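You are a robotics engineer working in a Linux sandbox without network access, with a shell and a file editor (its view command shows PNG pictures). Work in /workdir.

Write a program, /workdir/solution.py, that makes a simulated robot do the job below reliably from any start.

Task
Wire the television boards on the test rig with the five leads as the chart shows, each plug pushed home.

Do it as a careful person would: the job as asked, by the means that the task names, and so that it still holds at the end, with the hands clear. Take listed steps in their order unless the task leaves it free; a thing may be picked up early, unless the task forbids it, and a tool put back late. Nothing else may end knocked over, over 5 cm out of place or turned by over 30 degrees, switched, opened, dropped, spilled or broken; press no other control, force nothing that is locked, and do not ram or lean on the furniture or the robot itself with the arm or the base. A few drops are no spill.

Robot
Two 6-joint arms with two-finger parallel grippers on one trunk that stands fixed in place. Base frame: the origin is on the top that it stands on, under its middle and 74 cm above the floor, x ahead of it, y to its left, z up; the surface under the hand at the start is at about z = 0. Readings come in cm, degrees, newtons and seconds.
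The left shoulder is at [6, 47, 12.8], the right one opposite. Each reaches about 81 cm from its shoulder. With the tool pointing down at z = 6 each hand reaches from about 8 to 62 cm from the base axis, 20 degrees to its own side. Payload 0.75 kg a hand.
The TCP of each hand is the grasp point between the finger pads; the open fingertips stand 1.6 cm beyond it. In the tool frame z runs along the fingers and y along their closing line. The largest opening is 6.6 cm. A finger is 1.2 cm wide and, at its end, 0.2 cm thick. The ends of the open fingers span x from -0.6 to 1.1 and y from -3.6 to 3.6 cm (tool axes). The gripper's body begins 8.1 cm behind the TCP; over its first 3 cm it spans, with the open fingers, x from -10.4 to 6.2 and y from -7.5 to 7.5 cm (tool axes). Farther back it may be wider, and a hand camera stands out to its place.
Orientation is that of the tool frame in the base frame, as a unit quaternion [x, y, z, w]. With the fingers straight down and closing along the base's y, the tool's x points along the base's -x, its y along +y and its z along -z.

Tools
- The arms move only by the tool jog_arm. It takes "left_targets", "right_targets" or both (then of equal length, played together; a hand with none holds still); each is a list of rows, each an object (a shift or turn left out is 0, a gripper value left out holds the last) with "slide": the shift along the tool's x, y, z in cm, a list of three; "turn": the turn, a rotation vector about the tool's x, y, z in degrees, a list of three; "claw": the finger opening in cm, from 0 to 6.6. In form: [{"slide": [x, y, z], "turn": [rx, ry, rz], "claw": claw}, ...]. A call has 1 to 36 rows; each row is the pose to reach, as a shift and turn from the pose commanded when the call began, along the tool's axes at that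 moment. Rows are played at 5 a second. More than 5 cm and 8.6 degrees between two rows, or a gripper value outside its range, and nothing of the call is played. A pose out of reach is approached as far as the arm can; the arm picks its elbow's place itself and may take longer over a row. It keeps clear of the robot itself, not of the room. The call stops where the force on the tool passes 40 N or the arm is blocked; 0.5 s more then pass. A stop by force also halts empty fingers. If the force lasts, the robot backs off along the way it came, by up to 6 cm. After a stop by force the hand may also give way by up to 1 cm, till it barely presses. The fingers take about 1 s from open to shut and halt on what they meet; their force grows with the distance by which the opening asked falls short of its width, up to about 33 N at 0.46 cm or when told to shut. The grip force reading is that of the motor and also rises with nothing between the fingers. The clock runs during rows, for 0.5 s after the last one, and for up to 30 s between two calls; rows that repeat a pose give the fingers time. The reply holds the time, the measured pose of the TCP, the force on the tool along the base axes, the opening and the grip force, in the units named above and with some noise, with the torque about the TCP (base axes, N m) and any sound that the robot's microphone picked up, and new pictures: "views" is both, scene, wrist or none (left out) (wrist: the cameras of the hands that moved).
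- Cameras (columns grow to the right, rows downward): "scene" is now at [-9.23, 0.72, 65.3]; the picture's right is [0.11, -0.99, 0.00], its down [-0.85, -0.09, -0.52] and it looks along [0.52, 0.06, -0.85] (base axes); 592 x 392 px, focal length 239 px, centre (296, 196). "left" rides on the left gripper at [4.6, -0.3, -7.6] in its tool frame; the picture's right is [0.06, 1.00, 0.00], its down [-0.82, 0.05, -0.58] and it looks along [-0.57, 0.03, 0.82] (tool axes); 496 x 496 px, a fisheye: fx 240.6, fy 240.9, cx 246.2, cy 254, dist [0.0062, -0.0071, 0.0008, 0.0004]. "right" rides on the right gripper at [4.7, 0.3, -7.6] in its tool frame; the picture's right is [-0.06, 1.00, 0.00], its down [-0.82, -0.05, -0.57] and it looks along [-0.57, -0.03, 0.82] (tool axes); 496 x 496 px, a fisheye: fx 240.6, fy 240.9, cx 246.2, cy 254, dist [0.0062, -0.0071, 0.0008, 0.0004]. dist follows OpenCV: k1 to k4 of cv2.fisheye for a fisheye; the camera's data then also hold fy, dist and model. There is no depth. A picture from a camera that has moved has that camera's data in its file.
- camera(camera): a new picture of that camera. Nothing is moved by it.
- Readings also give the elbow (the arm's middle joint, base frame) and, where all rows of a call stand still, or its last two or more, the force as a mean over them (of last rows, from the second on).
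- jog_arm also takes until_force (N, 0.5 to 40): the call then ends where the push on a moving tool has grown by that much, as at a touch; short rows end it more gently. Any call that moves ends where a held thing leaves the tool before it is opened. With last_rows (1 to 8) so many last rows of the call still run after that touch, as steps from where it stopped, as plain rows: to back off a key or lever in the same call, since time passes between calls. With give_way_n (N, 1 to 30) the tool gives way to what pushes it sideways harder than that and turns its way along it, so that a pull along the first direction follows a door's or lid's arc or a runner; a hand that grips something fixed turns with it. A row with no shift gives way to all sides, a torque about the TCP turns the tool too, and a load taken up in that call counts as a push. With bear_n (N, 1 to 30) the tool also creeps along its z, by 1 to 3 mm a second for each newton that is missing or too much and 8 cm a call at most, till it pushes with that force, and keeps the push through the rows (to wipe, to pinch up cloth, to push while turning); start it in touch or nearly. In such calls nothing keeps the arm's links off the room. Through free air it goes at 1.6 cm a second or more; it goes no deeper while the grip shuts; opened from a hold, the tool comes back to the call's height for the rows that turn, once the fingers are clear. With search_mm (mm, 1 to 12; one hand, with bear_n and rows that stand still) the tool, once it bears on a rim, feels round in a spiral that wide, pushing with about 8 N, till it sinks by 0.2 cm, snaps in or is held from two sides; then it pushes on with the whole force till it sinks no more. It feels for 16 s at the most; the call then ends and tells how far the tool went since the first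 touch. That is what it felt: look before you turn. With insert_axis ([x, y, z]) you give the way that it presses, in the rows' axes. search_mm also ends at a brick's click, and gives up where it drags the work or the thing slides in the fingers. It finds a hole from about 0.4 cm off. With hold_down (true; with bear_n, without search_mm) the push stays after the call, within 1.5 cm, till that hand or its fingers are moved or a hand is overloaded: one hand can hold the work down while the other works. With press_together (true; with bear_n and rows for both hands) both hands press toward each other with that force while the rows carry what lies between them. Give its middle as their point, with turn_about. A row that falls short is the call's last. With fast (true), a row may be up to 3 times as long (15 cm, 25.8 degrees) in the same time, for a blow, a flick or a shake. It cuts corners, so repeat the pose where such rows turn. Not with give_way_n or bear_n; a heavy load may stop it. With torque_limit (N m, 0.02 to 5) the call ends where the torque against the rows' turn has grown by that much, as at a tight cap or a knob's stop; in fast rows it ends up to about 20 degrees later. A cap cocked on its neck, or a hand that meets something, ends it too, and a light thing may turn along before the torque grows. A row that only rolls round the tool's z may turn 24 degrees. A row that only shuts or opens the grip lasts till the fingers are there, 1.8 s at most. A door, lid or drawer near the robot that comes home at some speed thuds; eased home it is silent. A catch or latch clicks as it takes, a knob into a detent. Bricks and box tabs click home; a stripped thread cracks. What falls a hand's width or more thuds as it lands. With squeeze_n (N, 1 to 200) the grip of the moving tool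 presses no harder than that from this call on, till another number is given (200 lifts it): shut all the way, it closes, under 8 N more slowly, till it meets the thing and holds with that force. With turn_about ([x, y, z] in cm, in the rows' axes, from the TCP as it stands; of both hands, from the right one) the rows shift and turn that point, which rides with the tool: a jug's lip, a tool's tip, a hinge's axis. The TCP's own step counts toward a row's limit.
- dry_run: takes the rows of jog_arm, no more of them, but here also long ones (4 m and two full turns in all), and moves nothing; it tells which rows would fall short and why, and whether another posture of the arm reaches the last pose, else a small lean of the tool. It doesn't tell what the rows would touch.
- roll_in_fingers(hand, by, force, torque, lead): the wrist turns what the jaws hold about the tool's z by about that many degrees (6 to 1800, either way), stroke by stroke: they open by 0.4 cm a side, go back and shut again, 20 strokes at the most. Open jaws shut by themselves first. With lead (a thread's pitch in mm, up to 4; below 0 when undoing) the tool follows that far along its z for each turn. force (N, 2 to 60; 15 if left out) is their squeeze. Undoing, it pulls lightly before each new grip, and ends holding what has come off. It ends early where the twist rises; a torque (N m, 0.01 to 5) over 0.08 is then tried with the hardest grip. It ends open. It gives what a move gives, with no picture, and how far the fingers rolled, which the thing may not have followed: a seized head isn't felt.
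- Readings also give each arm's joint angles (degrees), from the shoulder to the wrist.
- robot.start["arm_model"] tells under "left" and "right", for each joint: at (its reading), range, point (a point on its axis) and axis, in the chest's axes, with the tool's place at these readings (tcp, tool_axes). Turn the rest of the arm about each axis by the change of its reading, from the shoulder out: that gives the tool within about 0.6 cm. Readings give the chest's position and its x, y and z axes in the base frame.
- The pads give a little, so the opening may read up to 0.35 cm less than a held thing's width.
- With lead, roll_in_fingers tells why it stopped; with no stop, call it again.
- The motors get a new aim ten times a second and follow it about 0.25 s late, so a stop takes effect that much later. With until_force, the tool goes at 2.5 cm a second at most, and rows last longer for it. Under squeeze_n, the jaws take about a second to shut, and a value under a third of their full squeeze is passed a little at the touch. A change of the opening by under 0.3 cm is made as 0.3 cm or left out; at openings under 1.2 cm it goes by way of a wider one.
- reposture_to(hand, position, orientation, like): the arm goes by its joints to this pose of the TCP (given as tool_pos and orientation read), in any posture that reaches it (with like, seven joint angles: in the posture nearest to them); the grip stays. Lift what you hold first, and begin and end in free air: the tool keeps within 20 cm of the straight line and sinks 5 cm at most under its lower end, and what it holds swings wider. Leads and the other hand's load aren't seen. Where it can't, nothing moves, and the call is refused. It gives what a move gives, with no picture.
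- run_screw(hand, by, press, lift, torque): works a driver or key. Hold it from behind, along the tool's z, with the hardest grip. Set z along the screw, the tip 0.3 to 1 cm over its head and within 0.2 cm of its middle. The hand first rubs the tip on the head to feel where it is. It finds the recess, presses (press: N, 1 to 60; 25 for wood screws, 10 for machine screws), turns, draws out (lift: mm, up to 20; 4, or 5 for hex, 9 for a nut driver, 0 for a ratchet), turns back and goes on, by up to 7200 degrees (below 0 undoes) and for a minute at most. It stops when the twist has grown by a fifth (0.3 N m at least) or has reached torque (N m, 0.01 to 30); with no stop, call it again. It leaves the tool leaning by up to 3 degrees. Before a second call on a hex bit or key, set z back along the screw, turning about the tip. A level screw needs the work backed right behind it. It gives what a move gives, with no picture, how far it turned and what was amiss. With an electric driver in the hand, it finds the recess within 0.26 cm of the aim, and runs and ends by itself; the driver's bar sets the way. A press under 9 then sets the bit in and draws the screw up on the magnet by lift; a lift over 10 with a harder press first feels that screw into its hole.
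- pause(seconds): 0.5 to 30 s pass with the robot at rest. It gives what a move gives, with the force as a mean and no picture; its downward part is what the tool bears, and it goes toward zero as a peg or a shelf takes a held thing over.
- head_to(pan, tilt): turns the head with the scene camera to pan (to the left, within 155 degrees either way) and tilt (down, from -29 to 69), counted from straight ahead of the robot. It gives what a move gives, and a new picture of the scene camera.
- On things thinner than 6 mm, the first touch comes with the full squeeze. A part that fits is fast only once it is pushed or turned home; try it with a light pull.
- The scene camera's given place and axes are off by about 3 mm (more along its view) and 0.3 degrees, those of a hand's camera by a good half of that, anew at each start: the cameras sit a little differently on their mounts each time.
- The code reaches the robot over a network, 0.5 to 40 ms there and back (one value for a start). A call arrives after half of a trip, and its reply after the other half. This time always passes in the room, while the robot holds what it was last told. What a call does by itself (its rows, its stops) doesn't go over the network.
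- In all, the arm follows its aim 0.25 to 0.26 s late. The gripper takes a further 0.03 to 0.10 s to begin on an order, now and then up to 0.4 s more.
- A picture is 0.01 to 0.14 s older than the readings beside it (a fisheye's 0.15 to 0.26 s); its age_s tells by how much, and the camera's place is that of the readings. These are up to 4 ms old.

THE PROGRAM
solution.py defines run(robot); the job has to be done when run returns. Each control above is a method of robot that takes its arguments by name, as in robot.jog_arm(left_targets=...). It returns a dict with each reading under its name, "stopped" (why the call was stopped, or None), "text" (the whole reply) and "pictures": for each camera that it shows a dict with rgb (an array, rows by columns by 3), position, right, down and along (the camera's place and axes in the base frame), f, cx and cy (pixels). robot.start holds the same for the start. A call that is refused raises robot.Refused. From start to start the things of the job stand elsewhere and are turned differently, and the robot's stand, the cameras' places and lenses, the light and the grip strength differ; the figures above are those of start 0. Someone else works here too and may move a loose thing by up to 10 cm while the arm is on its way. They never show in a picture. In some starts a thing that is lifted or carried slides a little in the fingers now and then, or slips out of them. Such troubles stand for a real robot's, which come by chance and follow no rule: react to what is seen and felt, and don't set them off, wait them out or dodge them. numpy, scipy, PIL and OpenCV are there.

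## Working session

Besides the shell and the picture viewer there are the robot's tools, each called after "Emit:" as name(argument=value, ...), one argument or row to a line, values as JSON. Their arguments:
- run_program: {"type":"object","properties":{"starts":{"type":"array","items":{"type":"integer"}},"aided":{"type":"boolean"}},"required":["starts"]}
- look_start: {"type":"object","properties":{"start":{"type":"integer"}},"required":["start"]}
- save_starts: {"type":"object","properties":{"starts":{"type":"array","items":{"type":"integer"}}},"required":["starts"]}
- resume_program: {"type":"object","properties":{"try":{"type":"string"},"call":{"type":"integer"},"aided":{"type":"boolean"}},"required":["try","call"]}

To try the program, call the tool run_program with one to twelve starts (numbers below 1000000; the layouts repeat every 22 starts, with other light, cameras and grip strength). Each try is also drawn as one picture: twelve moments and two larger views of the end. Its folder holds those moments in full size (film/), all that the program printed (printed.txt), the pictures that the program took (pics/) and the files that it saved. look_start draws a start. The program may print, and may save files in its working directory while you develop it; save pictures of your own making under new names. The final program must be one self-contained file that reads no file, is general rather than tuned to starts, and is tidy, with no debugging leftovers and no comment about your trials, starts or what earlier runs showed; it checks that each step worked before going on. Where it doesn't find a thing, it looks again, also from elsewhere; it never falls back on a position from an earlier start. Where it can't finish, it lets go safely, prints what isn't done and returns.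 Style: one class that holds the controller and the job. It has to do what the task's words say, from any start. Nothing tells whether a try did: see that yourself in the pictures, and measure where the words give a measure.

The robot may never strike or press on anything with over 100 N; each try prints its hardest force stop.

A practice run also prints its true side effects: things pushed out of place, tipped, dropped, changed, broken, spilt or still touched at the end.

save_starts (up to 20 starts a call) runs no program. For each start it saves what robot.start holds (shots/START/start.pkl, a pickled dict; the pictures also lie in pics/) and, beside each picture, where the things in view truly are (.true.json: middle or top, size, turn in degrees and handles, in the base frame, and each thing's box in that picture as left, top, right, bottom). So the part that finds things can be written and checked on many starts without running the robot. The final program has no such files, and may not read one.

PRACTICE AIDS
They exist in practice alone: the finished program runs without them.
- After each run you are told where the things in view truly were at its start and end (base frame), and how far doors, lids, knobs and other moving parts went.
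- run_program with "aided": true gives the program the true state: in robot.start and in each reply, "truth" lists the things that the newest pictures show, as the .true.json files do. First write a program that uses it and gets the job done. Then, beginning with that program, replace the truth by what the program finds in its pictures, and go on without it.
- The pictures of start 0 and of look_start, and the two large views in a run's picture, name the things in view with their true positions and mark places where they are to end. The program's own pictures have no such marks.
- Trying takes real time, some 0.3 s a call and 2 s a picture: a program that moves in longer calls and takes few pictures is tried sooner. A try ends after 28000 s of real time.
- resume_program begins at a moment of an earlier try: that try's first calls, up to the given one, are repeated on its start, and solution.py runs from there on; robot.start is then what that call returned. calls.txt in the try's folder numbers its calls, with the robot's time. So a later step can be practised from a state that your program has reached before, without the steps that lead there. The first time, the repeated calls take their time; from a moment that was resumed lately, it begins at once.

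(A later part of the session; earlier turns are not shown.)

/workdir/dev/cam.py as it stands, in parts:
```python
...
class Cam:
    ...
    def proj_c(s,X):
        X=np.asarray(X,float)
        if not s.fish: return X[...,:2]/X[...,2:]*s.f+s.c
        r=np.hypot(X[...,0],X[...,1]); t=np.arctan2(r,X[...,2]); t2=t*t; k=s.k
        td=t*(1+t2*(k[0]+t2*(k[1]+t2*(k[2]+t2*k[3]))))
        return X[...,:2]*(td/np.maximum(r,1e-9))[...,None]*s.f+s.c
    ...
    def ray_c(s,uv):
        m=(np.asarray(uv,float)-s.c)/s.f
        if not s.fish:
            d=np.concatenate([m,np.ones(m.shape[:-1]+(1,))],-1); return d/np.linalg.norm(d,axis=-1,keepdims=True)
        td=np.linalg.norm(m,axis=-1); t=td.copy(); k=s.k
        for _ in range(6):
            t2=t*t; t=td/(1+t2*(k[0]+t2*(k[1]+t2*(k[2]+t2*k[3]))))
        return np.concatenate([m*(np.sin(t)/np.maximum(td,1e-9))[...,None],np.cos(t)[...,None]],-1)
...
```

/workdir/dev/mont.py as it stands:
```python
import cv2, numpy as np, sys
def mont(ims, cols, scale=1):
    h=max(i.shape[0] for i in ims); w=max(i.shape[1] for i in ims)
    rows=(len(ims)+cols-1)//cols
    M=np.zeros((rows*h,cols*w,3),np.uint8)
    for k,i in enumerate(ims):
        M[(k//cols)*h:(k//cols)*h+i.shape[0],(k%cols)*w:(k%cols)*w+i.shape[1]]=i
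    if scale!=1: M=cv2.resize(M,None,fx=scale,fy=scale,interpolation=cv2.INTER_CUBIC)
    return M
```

View /workdir/dev/v/a.png

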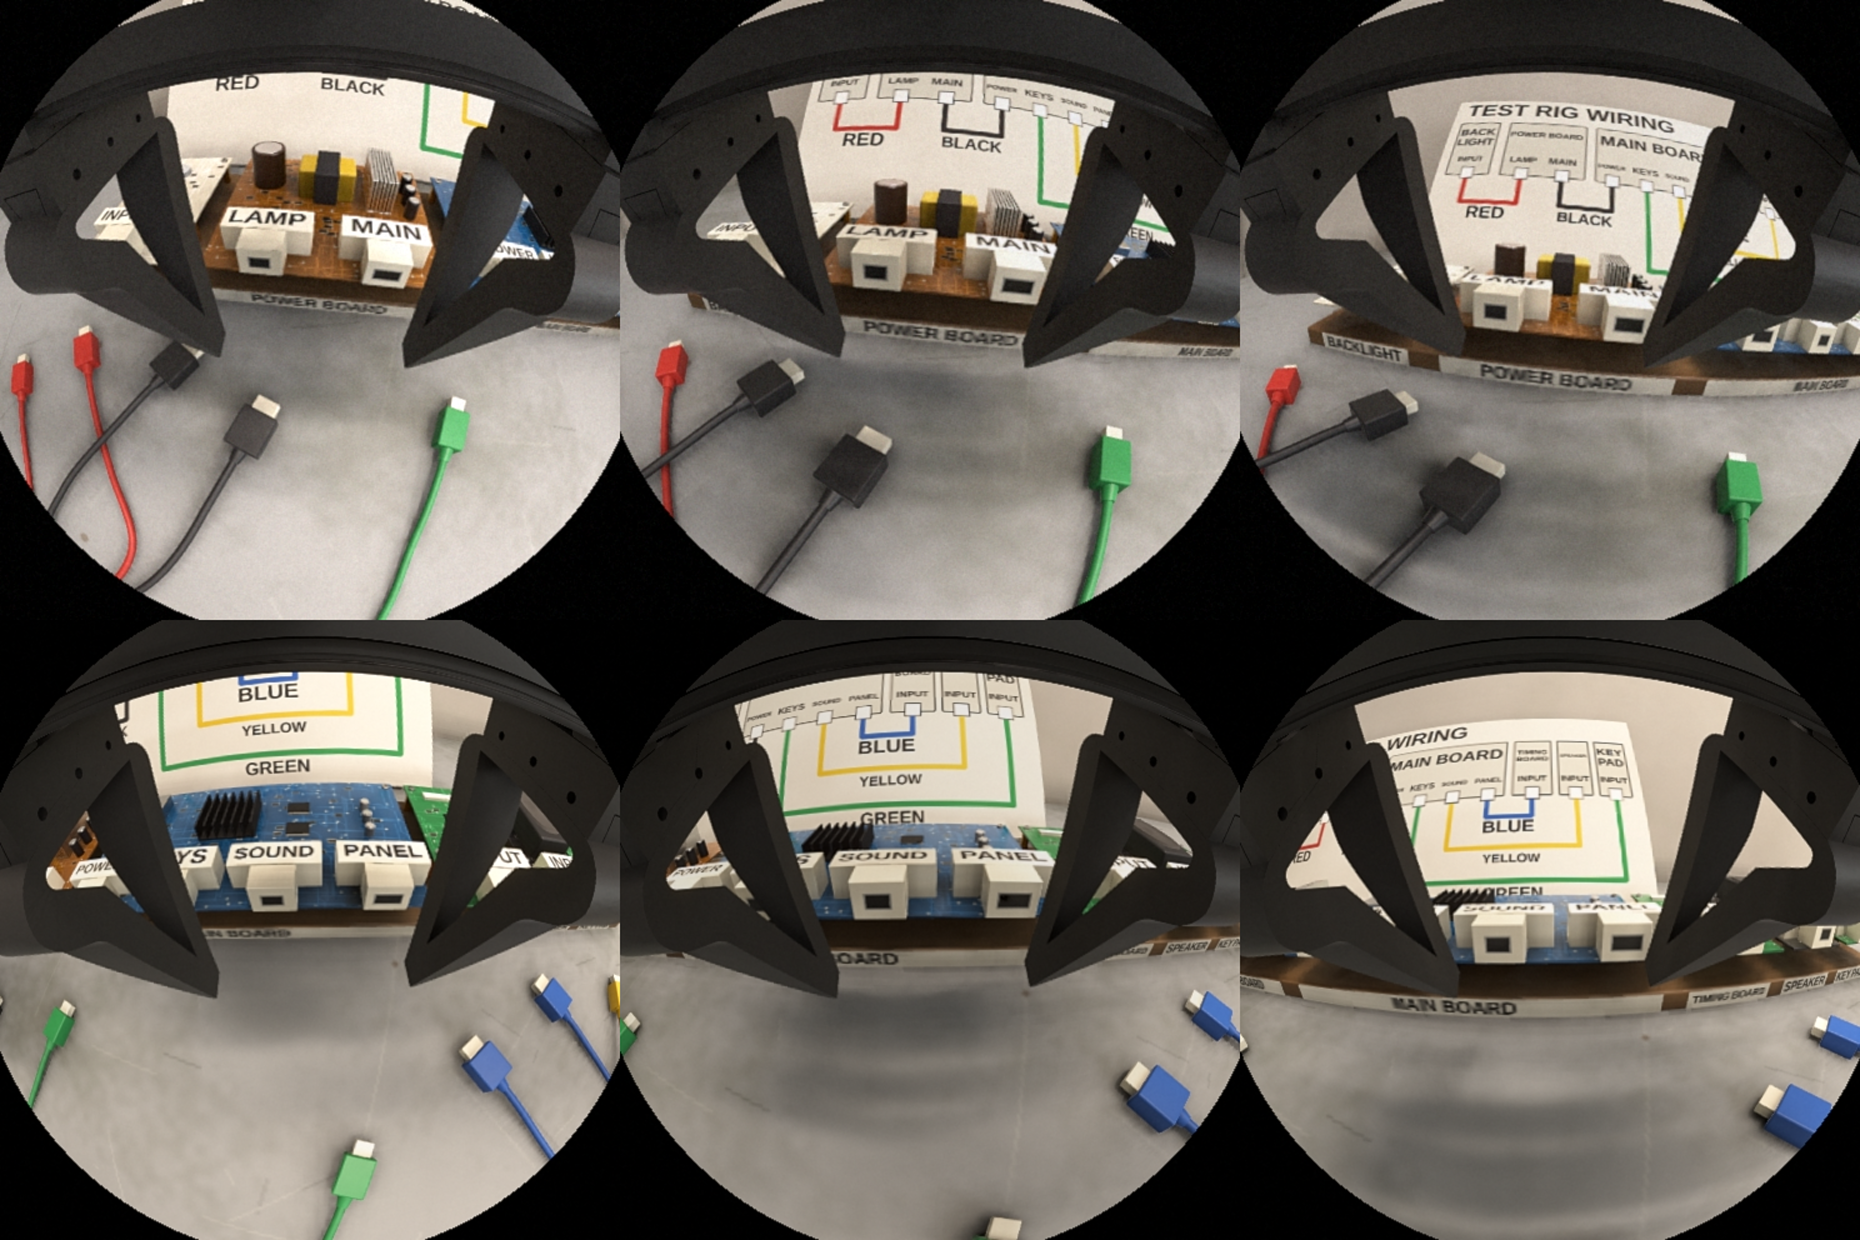

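View /workdir/dev/v/b.png

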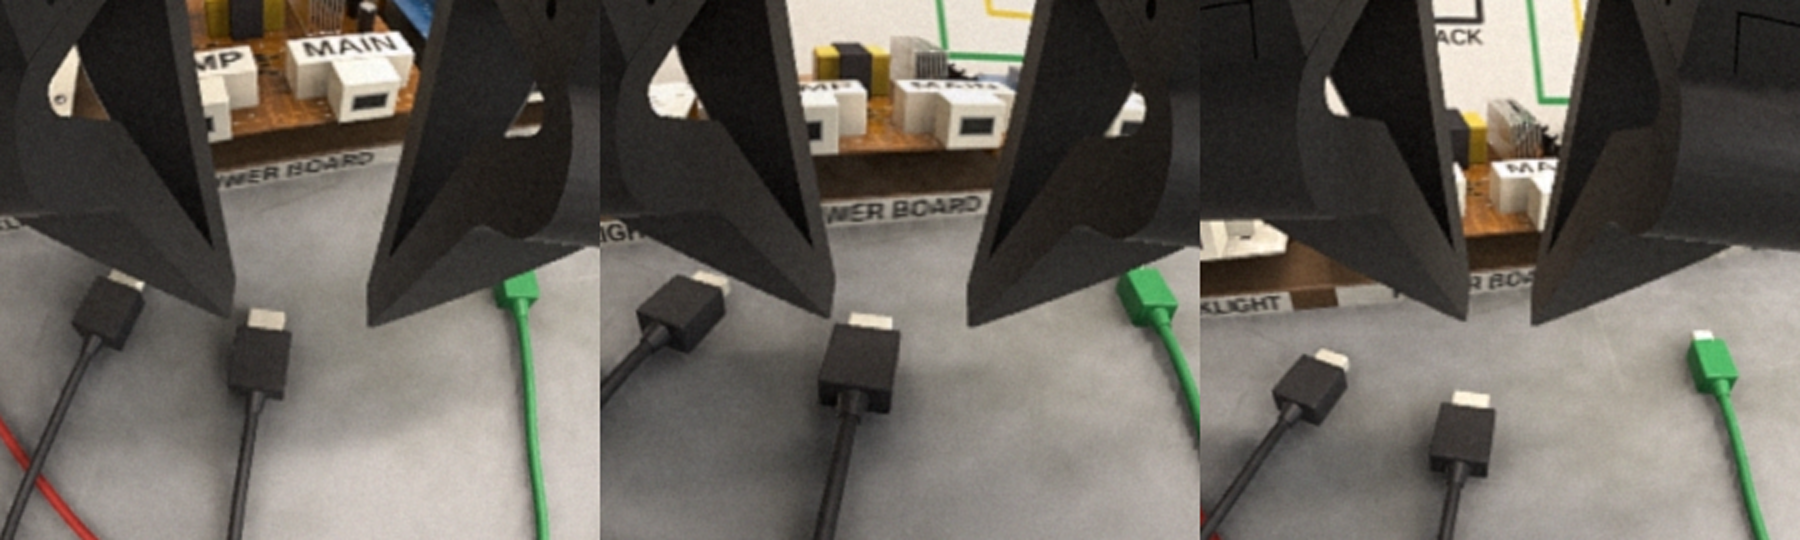

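```bash
cd /workdir; python3 - <<'EOF'
import sys; sys.path.insert(0,'dev')
from mont import *
import pickle
L=pickle.load(open('runs/003_start0/log.pkl','rb'))
def im(k):
    p=L[k][1]['pictures']; c=[c for c in p if c!='scene'][0]
    return p[c]['rgb'][::-1,::-1,::-1].copy()
cv2.imwrite('dev/v/a.png',mont([im(k)[165:285,160:360] for k in (18,19,20,4,13,14)],2,4))
EOF
```

```text
(no output)
```

View /workdir/dev/v/a.png

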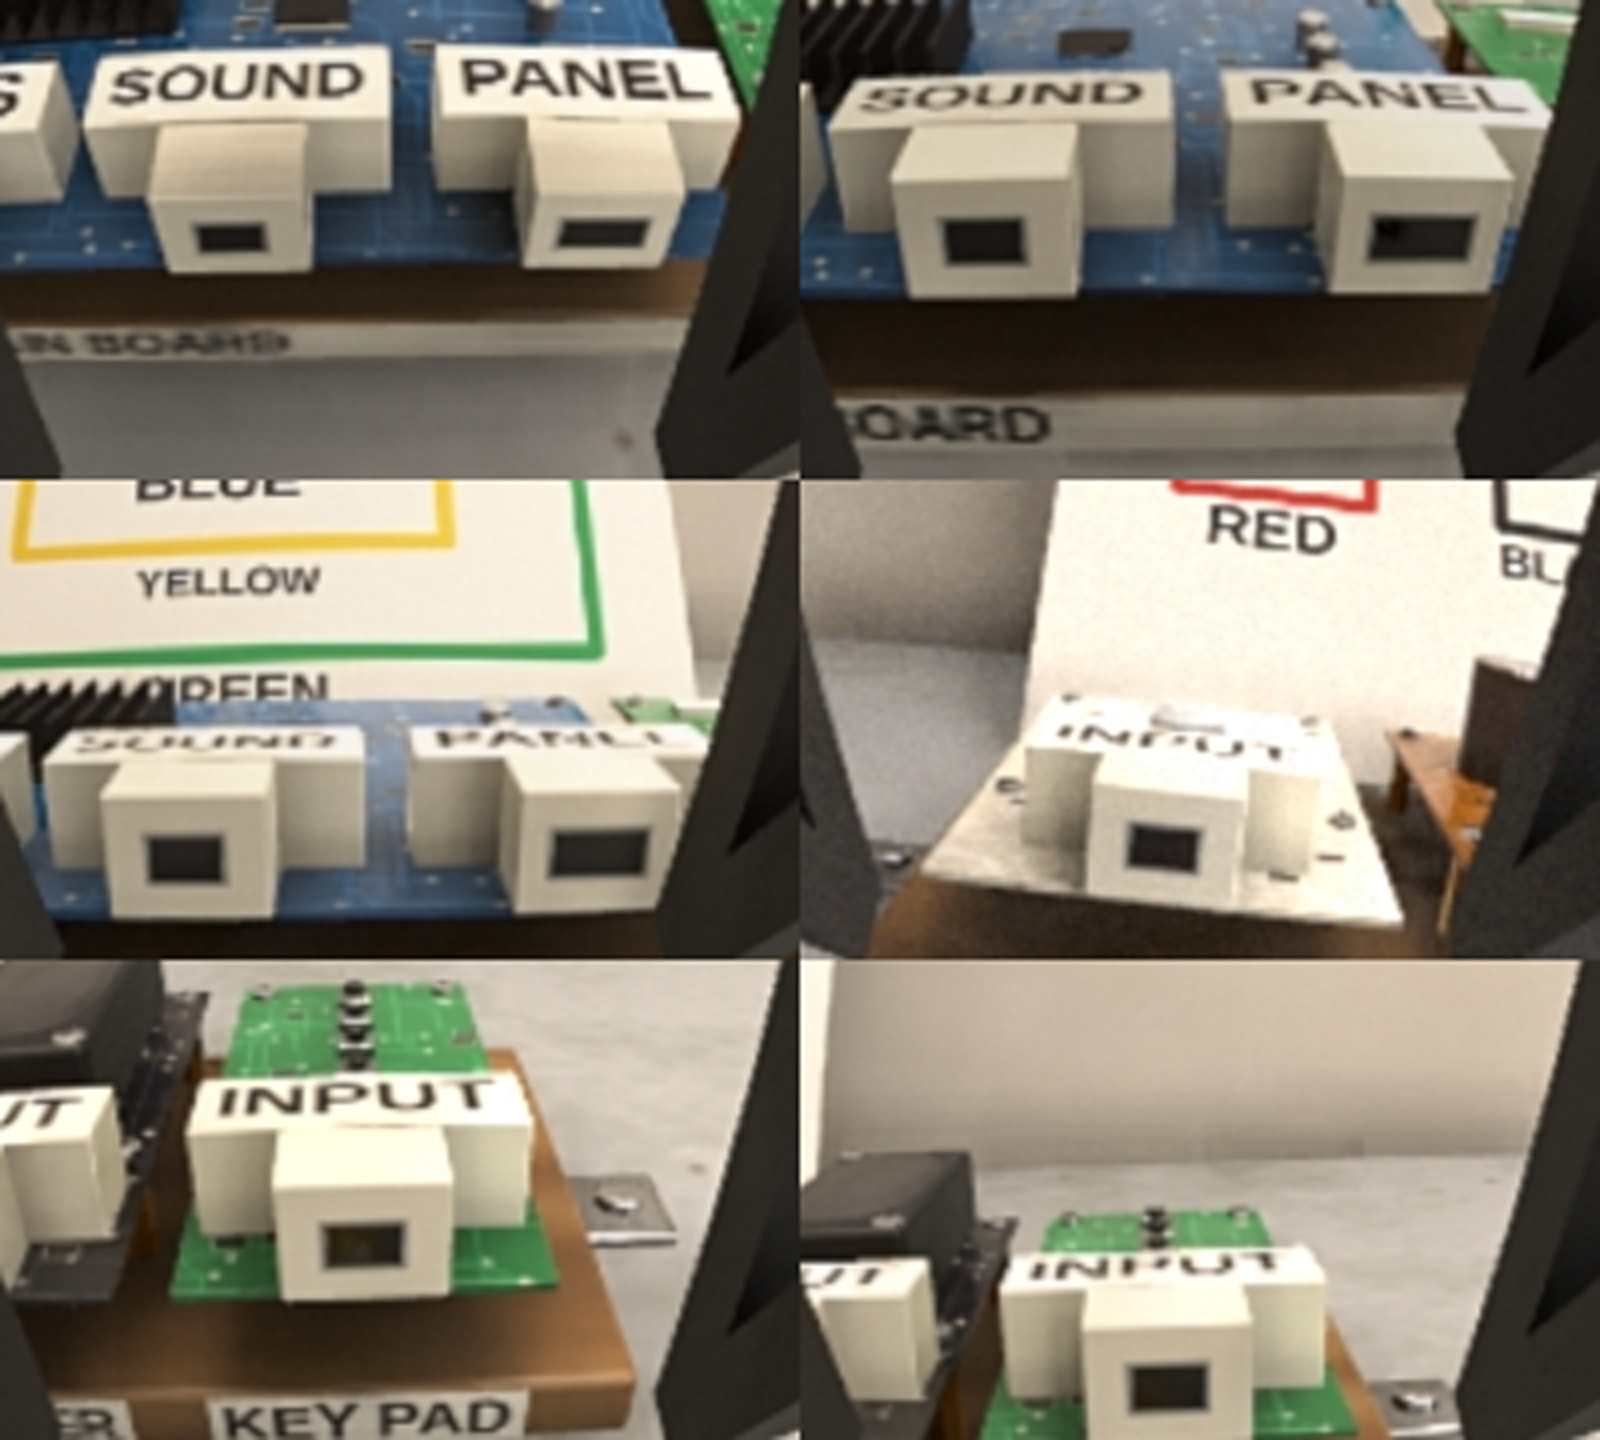

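```bash
cd /workdir; cat > dev/edge.py <<'EOF'
import numpy as np, cv2
from scipy.spatial.transform import Rotation as Rot
from scipy.ndimage import gaussian_filter1d
def hidden(P,eye,boxes):
    d=eye-P; d=np.where(np.abs(d)<1e-9,1e-9,d)
    lo=(boxes[None,:,0]+0.02-P[:,None])/d[:,None]; hi=(boxes[None,:,1]-0.02-P[:,None])/d[:,None]
    t0=np.minimum(lo,hi).max(2); t1=np.maximum(lo,hi).min(2)
    return ((t1>t0)&(t1>0)&(t0<1)).any(1)
def measure(gray,uv,n,pol,reach,half=2.5,sig=0.8):
    t=np.stack([-n[:,1],n[:,0]],1)
    s=np.arange(-reach-3,reach+3.01,0.5); a=np.linspace(-half,half,5)
    G=uv[:,None,None]+s[None,:,None,None]*n[:,None,None]+a[None,None,:,None]*t[:,None,None]
    G=G.reshape(len(uv),-1,2).astype(np.float32)
    prof=cv2.remap(gray,G[...,0],G[...,1],cv2.INTER_CUBIC).reshape(len(uv),len(s),5).mean(2)
    g=gaussian_filter1d(prof,sig*2,axis=1,order=1)*2
    g=np.where(pol[:,None]==0,np.abs(g),g*pol[:,None])
    pk=(g[:,1:-1]>=g[:,:-2])&(g[:,1:-1]>g[:,2:])&(np.abs(s[1:-1])<=reach)
    sc=np.where(pk,np.sqrt(np.maximum(g[:,1:-1],0))*np.exp(-0.5*(s[1:-1]/(0.7*reach))**2),0)
    k=sc.argmax(1)+1; i=np.arange(len(uv))
    a,b,c=g[i,k-1],g[i,k],g[i,k+1]
    off=s[k]+0.5*0.5*(a-c)/np.minimum(a-2*b+c,-1e-6)
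    return off,np.where(sc.max(1)>0,b,0)
EOF
cat > dev/ba.py <<'EOF'
import sys; sys.path.insert(0,'dev')
from cam import *; from edge import *; from mont import mont
from scipy.optimize import least_squares
WIDE=[0,0,1,1,0,0,1,1,0,0]
G0=dict(wn=1.08,ww=1.2,zb=2.7,zt=4.3,D=1.6,lw=2.2,LD=1.5,zl=4.3,hn=0.5,hw=0.68,hz0=3.17,hz1=3.83,bx=0.0,bz=1.0,by=31.5)
for i,y in enumerate([29.2,21.2,15.4,7.95,2.65,-2.65,-7.95,-14.2,-20.4,-26.3]): G0['y%d'%i]=y
def model(g):
    E=[];B=[]
    def add(a,b,side,tag):
        a=np.array(a,float);b=np.array(b,float); E.append((a,b,np.array(side,float),tag))
    for i in range(10):
        y=g['y%d'%i]; w=g['ww'] if WIDE[i] else g['wn']; h=g['hw'] if WIDE[i] else g['hn']
        zb,zt,D,lw,LD,zl=g['zb'],g['zt'],g['D'],g['lw'],g['LD'],g['zl']
        B.append([[0,y-w,zb],[D,y+w,zt]]); B.append([[D,y-lw,zb],[D+LD,y+lw,zl]])
        add([0,y-h,g['hz0']],[0,y+h,g['hz0']],[0,0,-1],'h0'); add([0,y-h,g['hz1']],[0,y+h,g['hz1']],[0,0,1],'h1')
        add([0,y-w,zb],[0,y+w,zb],[0,0,1],'fb'); add([0,y-w,zt],[0,y+w,zt],[0,0,0],'ft')
        add([D+LD,y-lw,zl],[D+LD,y+lw,zl],[-1,0,0],'lb')
        for s in (-1,1):
            add([0,y+s*h,g['hz0']],[0,y+s*h,g['hz1']],[0,s,0],'hs')
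            add([0,y+s*w,zb],[0,y+s*w,zt],[0,-s,0],'fs')
            add([0,y+s*w,zt],[D,y+s*w,zt],[0,-s,0],'ts')
            add([D,y+s*w,zl],[D,y+s*lw,zl],[0,0,0],'lf')
            add([D,y+s*w,zb],[D,y+s*lw,zb],[0,0,1],'lfb')
            add([D,y+s*lw,zb],[D,y+s*lw,zl],[0,-s,0],'lv')
            add([D,y+s*lw,zl],[D+LD,y+s*lw,zl],[0,-s,0],'ls')
    for y in np.arange(-28,30,2.):
        add([g['bx'],y,g['bz']],[g['bx'],y+2,g['bz']],[0,0,-1],'bt')
    return E,np.array(B)
E0,_=model(G0)
NS=[max(1,int(round(np.linalg.norm(e[1]-e[0])/0.45))-0) for e in E0]
def pts(g):
    E,B=model(g); P=[];T=[];S=[];tag=[]
    for e,n in zip(E,NS):
        u=(np.arange(n)+1)/(n+1)
        P.append(e[0]+u[:,None]*(e[1]-e[0])); t=(e[1]-e[0]); T+= [t/np.linalg.norm(t)]*n; S+=[e[2]]*n; tag+=[e[3]]*n
    return np.concatenate(P),np.array(T),np.array(S),np.array(tag),B
def posed(C,x,base):
    R=Rot.from_rotvec(x[3:]).as_matrix()@base[1]; p=base[0]+x[:3]; return p,R
def observe(C,p,R,M,mask,reach):
    P,T,S,tag,B=M
    uv=C.proj_c((P-p)@R); t=C.proj_c((P+0.01*T-p)@R)-uv; sc=np.linalg.norm(t,axis=1)/0.01; t/=np.linalg.norm(t,axis=1,keepdims=True)
    n=np.stack([t[:,1],-t[:,0]],1); pol=np.sign(((C.proj_c((P+0.01*S-p)@R)-uv)*n).sum(1))
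    ok=(np.linalg.norm(uv-C.c,axis=1)<235)&~hidden(P,p,B)&(sc>7)
    ij=np.clip(uv.round().astype(int),0,495); ok&=~mask[ij[:,1],ij[:,0]]
    i=np.flatnonzero(ok)
    if reach==0: return i,uv[i],n[i],pol[i]
    off,st=measure(C.gray,uv[i],n[i],pol[i],reach)
    k=st>3
    return i[k],(uv[i]+off[:,None]*n[i])[k],n[i][k],np.minimum(st[k]/12,1)
def coarse(C,p,R,M,mask,rng=40):
    i,uv,n,pol=observe(C,p,R,M,mask,0)
    g=cv2.GaussianBlur(C.gray,(0,0),1.5); gx=cv2.Sobel(g,cv2.CV_32F,1,0)/8; gy=cv2.Sobel(g,cv2.CV_32F,0,1)/8
    gx[mask]=0; gy[mask]=0
    gx=np.pad(gx,rng); gy=np.pad(gy,rng); best=None
    for rot in np.radians(np.arange(-6,6.1,1.5)):
        R2=R@Rot.from_rotvec([0,0,rot]).as_matrix(); uv=C.proj_c((M[0][i]-p)@R2)
        acc=np.zeros((2*rng+1,)*2)
        for (u,v),nn,pl,tg in zip(np.clip(uv.round().astype(int),0,495),n,pol,M[3][i]):
            d=gx[v:v+2*rng+1,u:u+2*rng+1]*nn[0]+gy[v:v+2*rng+1,u:u+2*rng+1]*nn[1]
            acc+=np.tanh((d*pl if pl else np.abs(d))/12)*(3 if tg[0]=='h' else 1)
        v,u=np.unravel_index(acc.argmax(),acc.shape)
        if best is None or acc.max()>best[0]: best=(acc.max(),uv+[u-rng,v-rng])
    a=(M[0][i]-p); a/=np.linalg.norm(a,axis=1,keepdims=True)
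    return Rot.align_vectors(a,C.ray_c(best[1]))[0].as_matrix()
def fit(C,p,R,M,mask,reaches=(7,5,4,3,2),sp=0.5,sr=0.1):
    base=(p,R); x=np.zeros(6)
    for reach in reaches:
        i,q,n,w=observe(C,*posed(C,x,base),M,mask,reach)
        def res(x):
            p,R=posed(C,x,base)
            return np.r_[((C.proj_c((M[0][i]-p)@R)-q)*n).sum(1)*w,x[:3]/sp*0.3,x[3:]/sr*0.3]
        x=least_squares(res,x,loss='cauchy',f_scale=reach/5).x
    return posed(C,x,base),res(x)[:-6]
def draw(C,p,R,M,mask,z=3):
    im=cv2.resize(C.rgb[...,::-1],None,fx=z,fy=z,interpolation=cv2.INTER_CUBIC)
    i,uv,n,pol=observe(C,p,R,M,mask,0)
    for a,b in zip((uv+0.5)*z-0.5,n):
        t=np.array([-b[1],b[0]])*3
        cv2.line(im,tuple(((a-t)*16).astype(int)),tuple(((a+t)*16).astype(int)),(0,0,255),1,cv2.LINE_AA,4)
    return im[::-1,::-1]
def load(path):
    L=pickle.load(open(path,'rb')); V=[]
    for k,l in enumerate(L):
        for c,p in l[1].get('pictures',{}).items():
            if c!='scene':
                C=Cam(p); C.gray=C.rgb.astype(np.float32).mean(2); C.hand=c; C.k_=k; C.tag=l[0]; C.rep=l[1]; V.append(C)
    return V
if __name__=='__main__':
    V=[C for C in load('runs/003_start0/log.pkl') if C.tag!='plug']
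    masks={}
    for h in ('left','right'):
        m=np.percentile([C.gray for C in V if C.hand==h],85,axis=0)<85
        m=cv2.morphologyEx(m.astype(np.uint8),cv2.MORPH_OPEN,np.ones((3,3)))
        masks[h]=cv2.dilate(m,np.ones((11,11)))>0
    g=dict(G0); M=pts(g); org=np.array([32.0,0,0]); poses=[]
    for C in V:
        R=coarse(C,C.p-org,C.R,M,masks[C.hand])
        pose,r=fit(C,C.p-org,R,M,masks[C.hand]); poses.append(pose)
        print(C.k_,C.hand,(pose[0]+org-C.p).round(2),Rot.from_matrix(pose[1]@C.R.T).as_rotvec(degrees=True).round(1),len(r),np.median(np.abs(r)).round(2))
    pickle.dump((poses,masks),open('dev/poses0.pkl','wb'))
    cv2.imwrite('dev/v/a.png',mont([draw(V[k],*poses[k],M,masks[V[k].hand],2)[280:640,100:900] for k in (0,1,3,6,9,12,15,18)],2))
EOF
python3 dev/ba.py
```

```text
0 left [3.19 1.04 2.  ] [-4.3  9.9  0.8] 126 0.38
1 right [ 3.4  -0.06  2.16] [ 1.8 10.   3.1] 152 0.24
2 left [ 0.23 -0.25  0.94] [-1.7  3.   2.4] 69 0.25
3 left [0.28 0.32 0.12] [-3.6  3.   0.4] 74 0.14
4 left [-0.55  0.07 -0.41] [-2.6  1.5  0.8] 111 0.18
5 left [-0.26  0.84  0.19] [-4.   0.4 -0.2] 148 0.5
6 left [-0.43  0.52 -0.12] [-3.3  0.9  0.5] 136 0.3
7 left [-0.36 -0.01 -0.46] [-1.6  2.1  2.7] 160 0.34
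8 left [-0.01  0.36  0.97] [-3.   3.5  1. ] 164 0.36
9 left [-0.48 -0.16  0.08] [-2.3  1.6  1.8] 155 0.36
10 left [-0.34  0.06 -0.35] [-2.4  2.   1. ] 139 0.16
12 right [1.24 0.06 1.  ] [1.  5.3 2.3] 107 0.31
13 right [ 0.56 -0.65  0.2 ] [1.1 1.9 4.8] 93 0.34
14 right [ 0.65 -0.5  -0.16] [-0.5  1.1  2.9] 107 0.26
15 right [0.82 0.37 0.69] [0.6 3.6 1.9] 136 0.36
16 right [0.53 0.1  0.01] [-0.1  1.6  1.9] 123 0.34
17 right [ 0.68 -0.19 -0.05] [-0.9  1.6  2. ] 133 0.26
18 right [ 0.79 -0.46  1.02] [2.4 4.2 4.1] 163 0.31
19 right [0.52 0.06 0.31] [0.  2.2 2.5] 149 0.25
20 right [0.61 0.28 0.04] [-1.8  1.7  0.8] 158 0.27
```

View /workdir/dev/v/a.png

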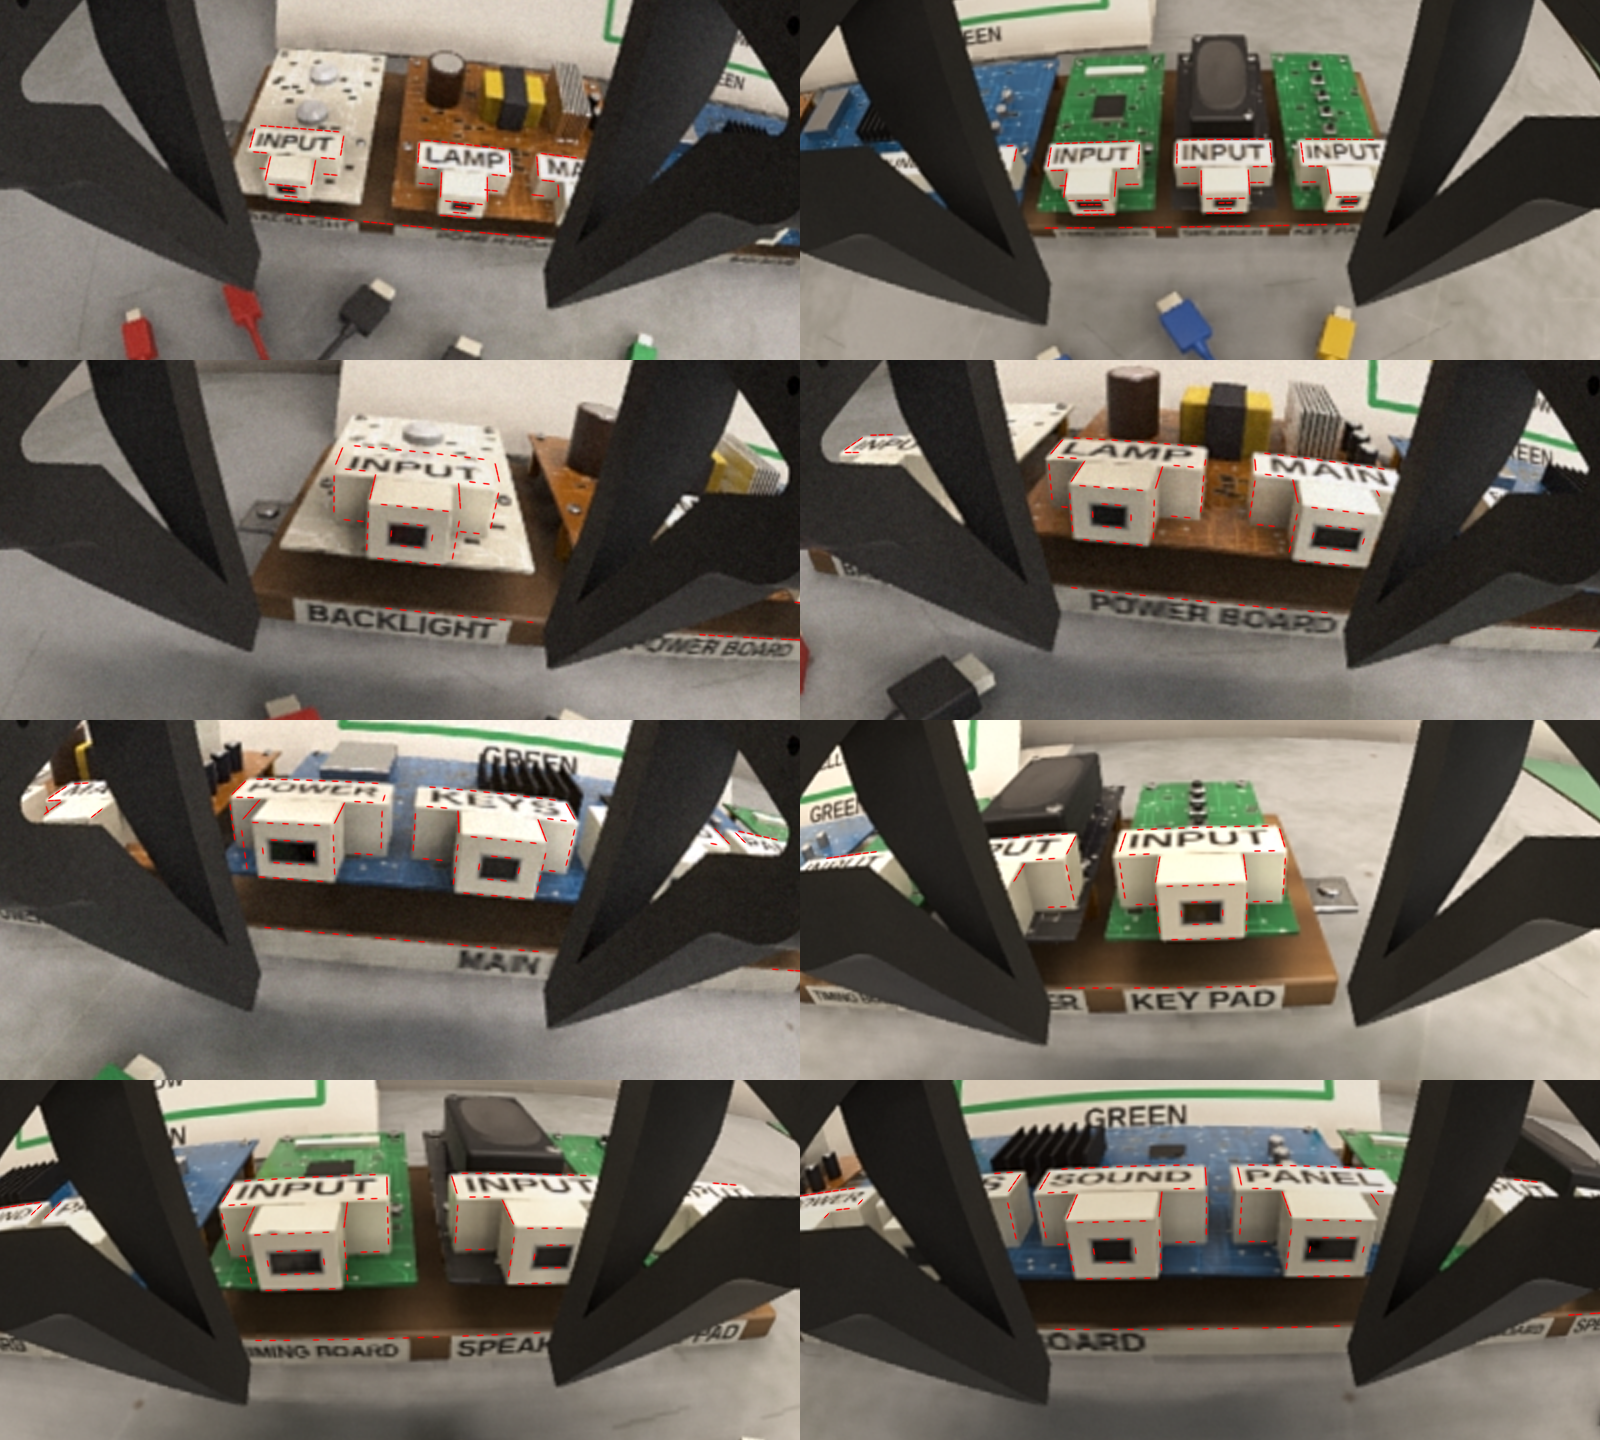

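```bash
cd /workdir; cat > dev/ba2.py <<'EOF'
from ba import *
from scipy.sparse import lil_matrix
V=[C for C in load('runs/003_start0/log.pkl') if C.tag!='plug']
poses,masks=pickle.load(open('dev/poses0.pkl','rb'))
g=dict(G0); keys=[k for k in g if k not in ('y4','y5','zb','by')]
for it,reach in enumerate((6,5,4,3,3,2,2)):
    M=pts(g); obs=[observe(C,*po,M,masks[C.hand],reach) for C,po in zip(V,poses)]
    nk=len(keys)
    def res(x):
        gg=dict(g); gg.update(zip(keys,x[:nk])); P=pts(gg)[0]; out=[]
        for j,(C,po,(i,q,n,w)) in enumerate(zip(V,poses,obs)):
            p,R=posed(C,x[nk+6*j:nk+6*j+6],po)
            out.append(((C.proj_c((P[i]-p)@R)-q)*n).sum(1)*w)
        return np.concatenate(out)
    x=np.r_[[g[k] for k in keys],np.zeros(6*len(V))]
    for inner in range(4):
        r=res(x); J=np.zeros((len(r),len(x)))
        for k in range(nk):
            d=np.zeros(len(x)); d[k]=1e-4; J[:,k]=(res(x+d)-r)/1e-4
        st=np.cumsum([0]+[len(o[0]) for o in obs])
        for k in range(6):
            d=np.zeros(len(x)); d[nk+k::6]=1e-5; dr=(res(x+d)-r)/1e-5
            for j in range(len(V)): J[st[j]:st[j+1],nk+6*j+k]=dr[st[j]:st[j+1]]
        w=1/(1+(r/(reach/6))**2)
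        x-=np.linalg.solve(J.T@(J*w[:,None])+1e-3*np.eye(len(x)),J.T@(w*r))
    g.update(zip(keys,x[:nk])); poses=[posed(C,x[nk+6*j:nk+6*j+6],po) for j,(C,po) in enumerate(zip(V,poses))]
    r=res(x); print(it,len(r),np.median(np.abs(r)))
print({k:round(float(v),3) for k,v in g.items()})
tags=np.concatenate([M[3][o[0]] for o in obs])
for t in sorted(set(tags)): print(t,(tags==t).sum(),np.median(np.abs(r[tags==t])).round(2),end='; ')
print()
org=np.array([32.0,0,0])
for C,pose in zip(V,poses):
    print(C.k_,C.hand,C.p,(pose[0]+org-C.p).round(2),Rot.from_matrix(pose[1]@C.R.T).as_rotvec(degrees=True).round(1))
pickle.dump((poses,masks,g),open('dev/poses1.pkl','wb'))
EOF
python3 dev/ba2.py
```

```text
0 2839 0.9279082709740163
1 2854 0.21288839476090468
2 2854 0.15806714972178426
3 2846 0.1563182572898763
4 2842 0.1572545435523487
5 2792 0.14341253382708594
6 2796 0.13480596774098186
{'wn': 1.066, 'ww': 1.058, 'zb': 2.7, 'zt': 4.402, 'D': 1.519, 'lw': 2.298, 'LD': 1.586, 'zl': 4.342, 'hn': 0.486, 'hw': 0.642, 'hz0': 3.214, 'hz1': 3.867, 'bx': 0.441, 'bz': 0.565, 'by': 31.5, 'y0': 29.696, 'y1': 21.3, 'y2': 15.336, 'y3': 7.92, 'y4': 2.65, 'y5': -2.65, 'y6': -7.92, 'y7': -14.33, 'y8': -20.606, 'y9': -26.496}
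bt 575 0.15; fb 212 0.08; fs 232 0.13; ft 173 0.11; h0 97 0.1; h1 84 0.11; hs 64 0.28; lb 441 0.13; lf 151 0.14; lfb 116 0.15; ls 193 0.2; lv 212 0.19; ts 246 0.16; 
0 left [19.48 23.53 21.59] [0.08 0.25 0.8 ] [-2.3  1.7  1.9]
1 right [ 19.45 -19.45  21.44] [ 0.88 -0.32  0.76] [1.7 2.8 3.3]
2 left [23.33 28.96 13.97] [-0.19  0.23  0.36] [-1.7  0.3  2.4]
3 left [22.13 29.04 10.06] [-0.45  0.27  0.4 ] [-2.3  1.8  2. ]
4 left [20.77 28.94  8.71] [-0.88  0.35  0.38] [-2.3  3.9  1.4]
5 left [23.13 18.27 13.6 ] [-0.22  0.25  0.41] [-2.5  1.   1.9]
6 left [22.17 18.21  9.88] [-0.57  0.3   0.37] [-2.8  2.3  1.3]
7 left [20.81 18.06  8.59] [-0.9   0.3   0.28] [-2.4  4.   1.2]
8 left [23.25  4.75 13.47] [-0.33  0.07  0.46] [-2.4  1.2  1.7]
9 left [22.18  4.57  9.24] [-0.61  0.04  0.39] [-2.6  2.5  1.3]
10 left [20.76  4.58  7.88] [-0.89  0.11  0.35] [-2.4  3.9  0.9]
12 right [ 23.29 -25.96  14.31] [ 0.6  -0.32  0.29] [1.4 1.5 3. ]
13 right [ 22.02 -26.05  10.11] [ 0.48 -0.34  0.36] [0.1 2.2 2.5]
14 right [ 20.79 -25.86   8.65] [ 0.33 -0.36  0.45] [-1.1  2.8  1.7]
15 right [ 23.01 -16.65  13.63] [ 0.54 -0.26  0.34] [1.6 1.7 3.1]
16 right [ 22.17 -16.52   9.77] [ 0.44 -0.22  0.36] [0.2 2.6 2.6]
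17 right [ 20.68 -16.44   8.45] [ 0.42 -0.29  0.5 ] [-0.9  3.3  1.8]
18 right [23.19 -4.58 13.73] [ 0.57 -0.14  0.51] [1.6 2.2 3.4]
19 right [22.13 -4.55  9.39] [ 0.42 -0.02  0.57] [0.  2.9 2.6]
20 right [20.71 -4.53  8.02] [ 0.31 -0.12  0.64] [-1.   3.5  2.1]
```

```bash
cd /workdir; cat > dev/pl0.py <<'EOF'
from ba import *
import json
V=[C for C in load('runs/003_start0/log.pkl') if C.tag!='plug']
poses,masks,g=pickle.load(open('dev/poses1.pkl','rb'))
T=[t for t in json.load(open('shots/0/pics/000_scene.true.json'))['things'] if 'plug' in t['name']]
c=[]
for C,(p,R) in zip(V,poses):
    for t in T:
        X=np.array(t['centre'])-[32,0,0.4]; uv=C.proj_c((X-p)@R); d=np.linalg.norm(X-p)
        if np.linalg.norm(uv-C.c)<200 and d<12 and not masks[C.hand][int(uv[1]),int(uv[0])]:
            u,v=uv.astype(int); im=np.pad(C.rgb,((60,60),(60,60),(0,0)))[v+10:v+110,u+10:u+110,::-1][::-1,::-1]
            c.append((d,im))
c.sort(key=lambda a:a[0]); print(len(c))
cv2.imwrite('dev/v/a.png',mont([a[1] for a in c[:15]],5,3.2))
EOF
python3 dev/pl0.py
```

```text
10
```

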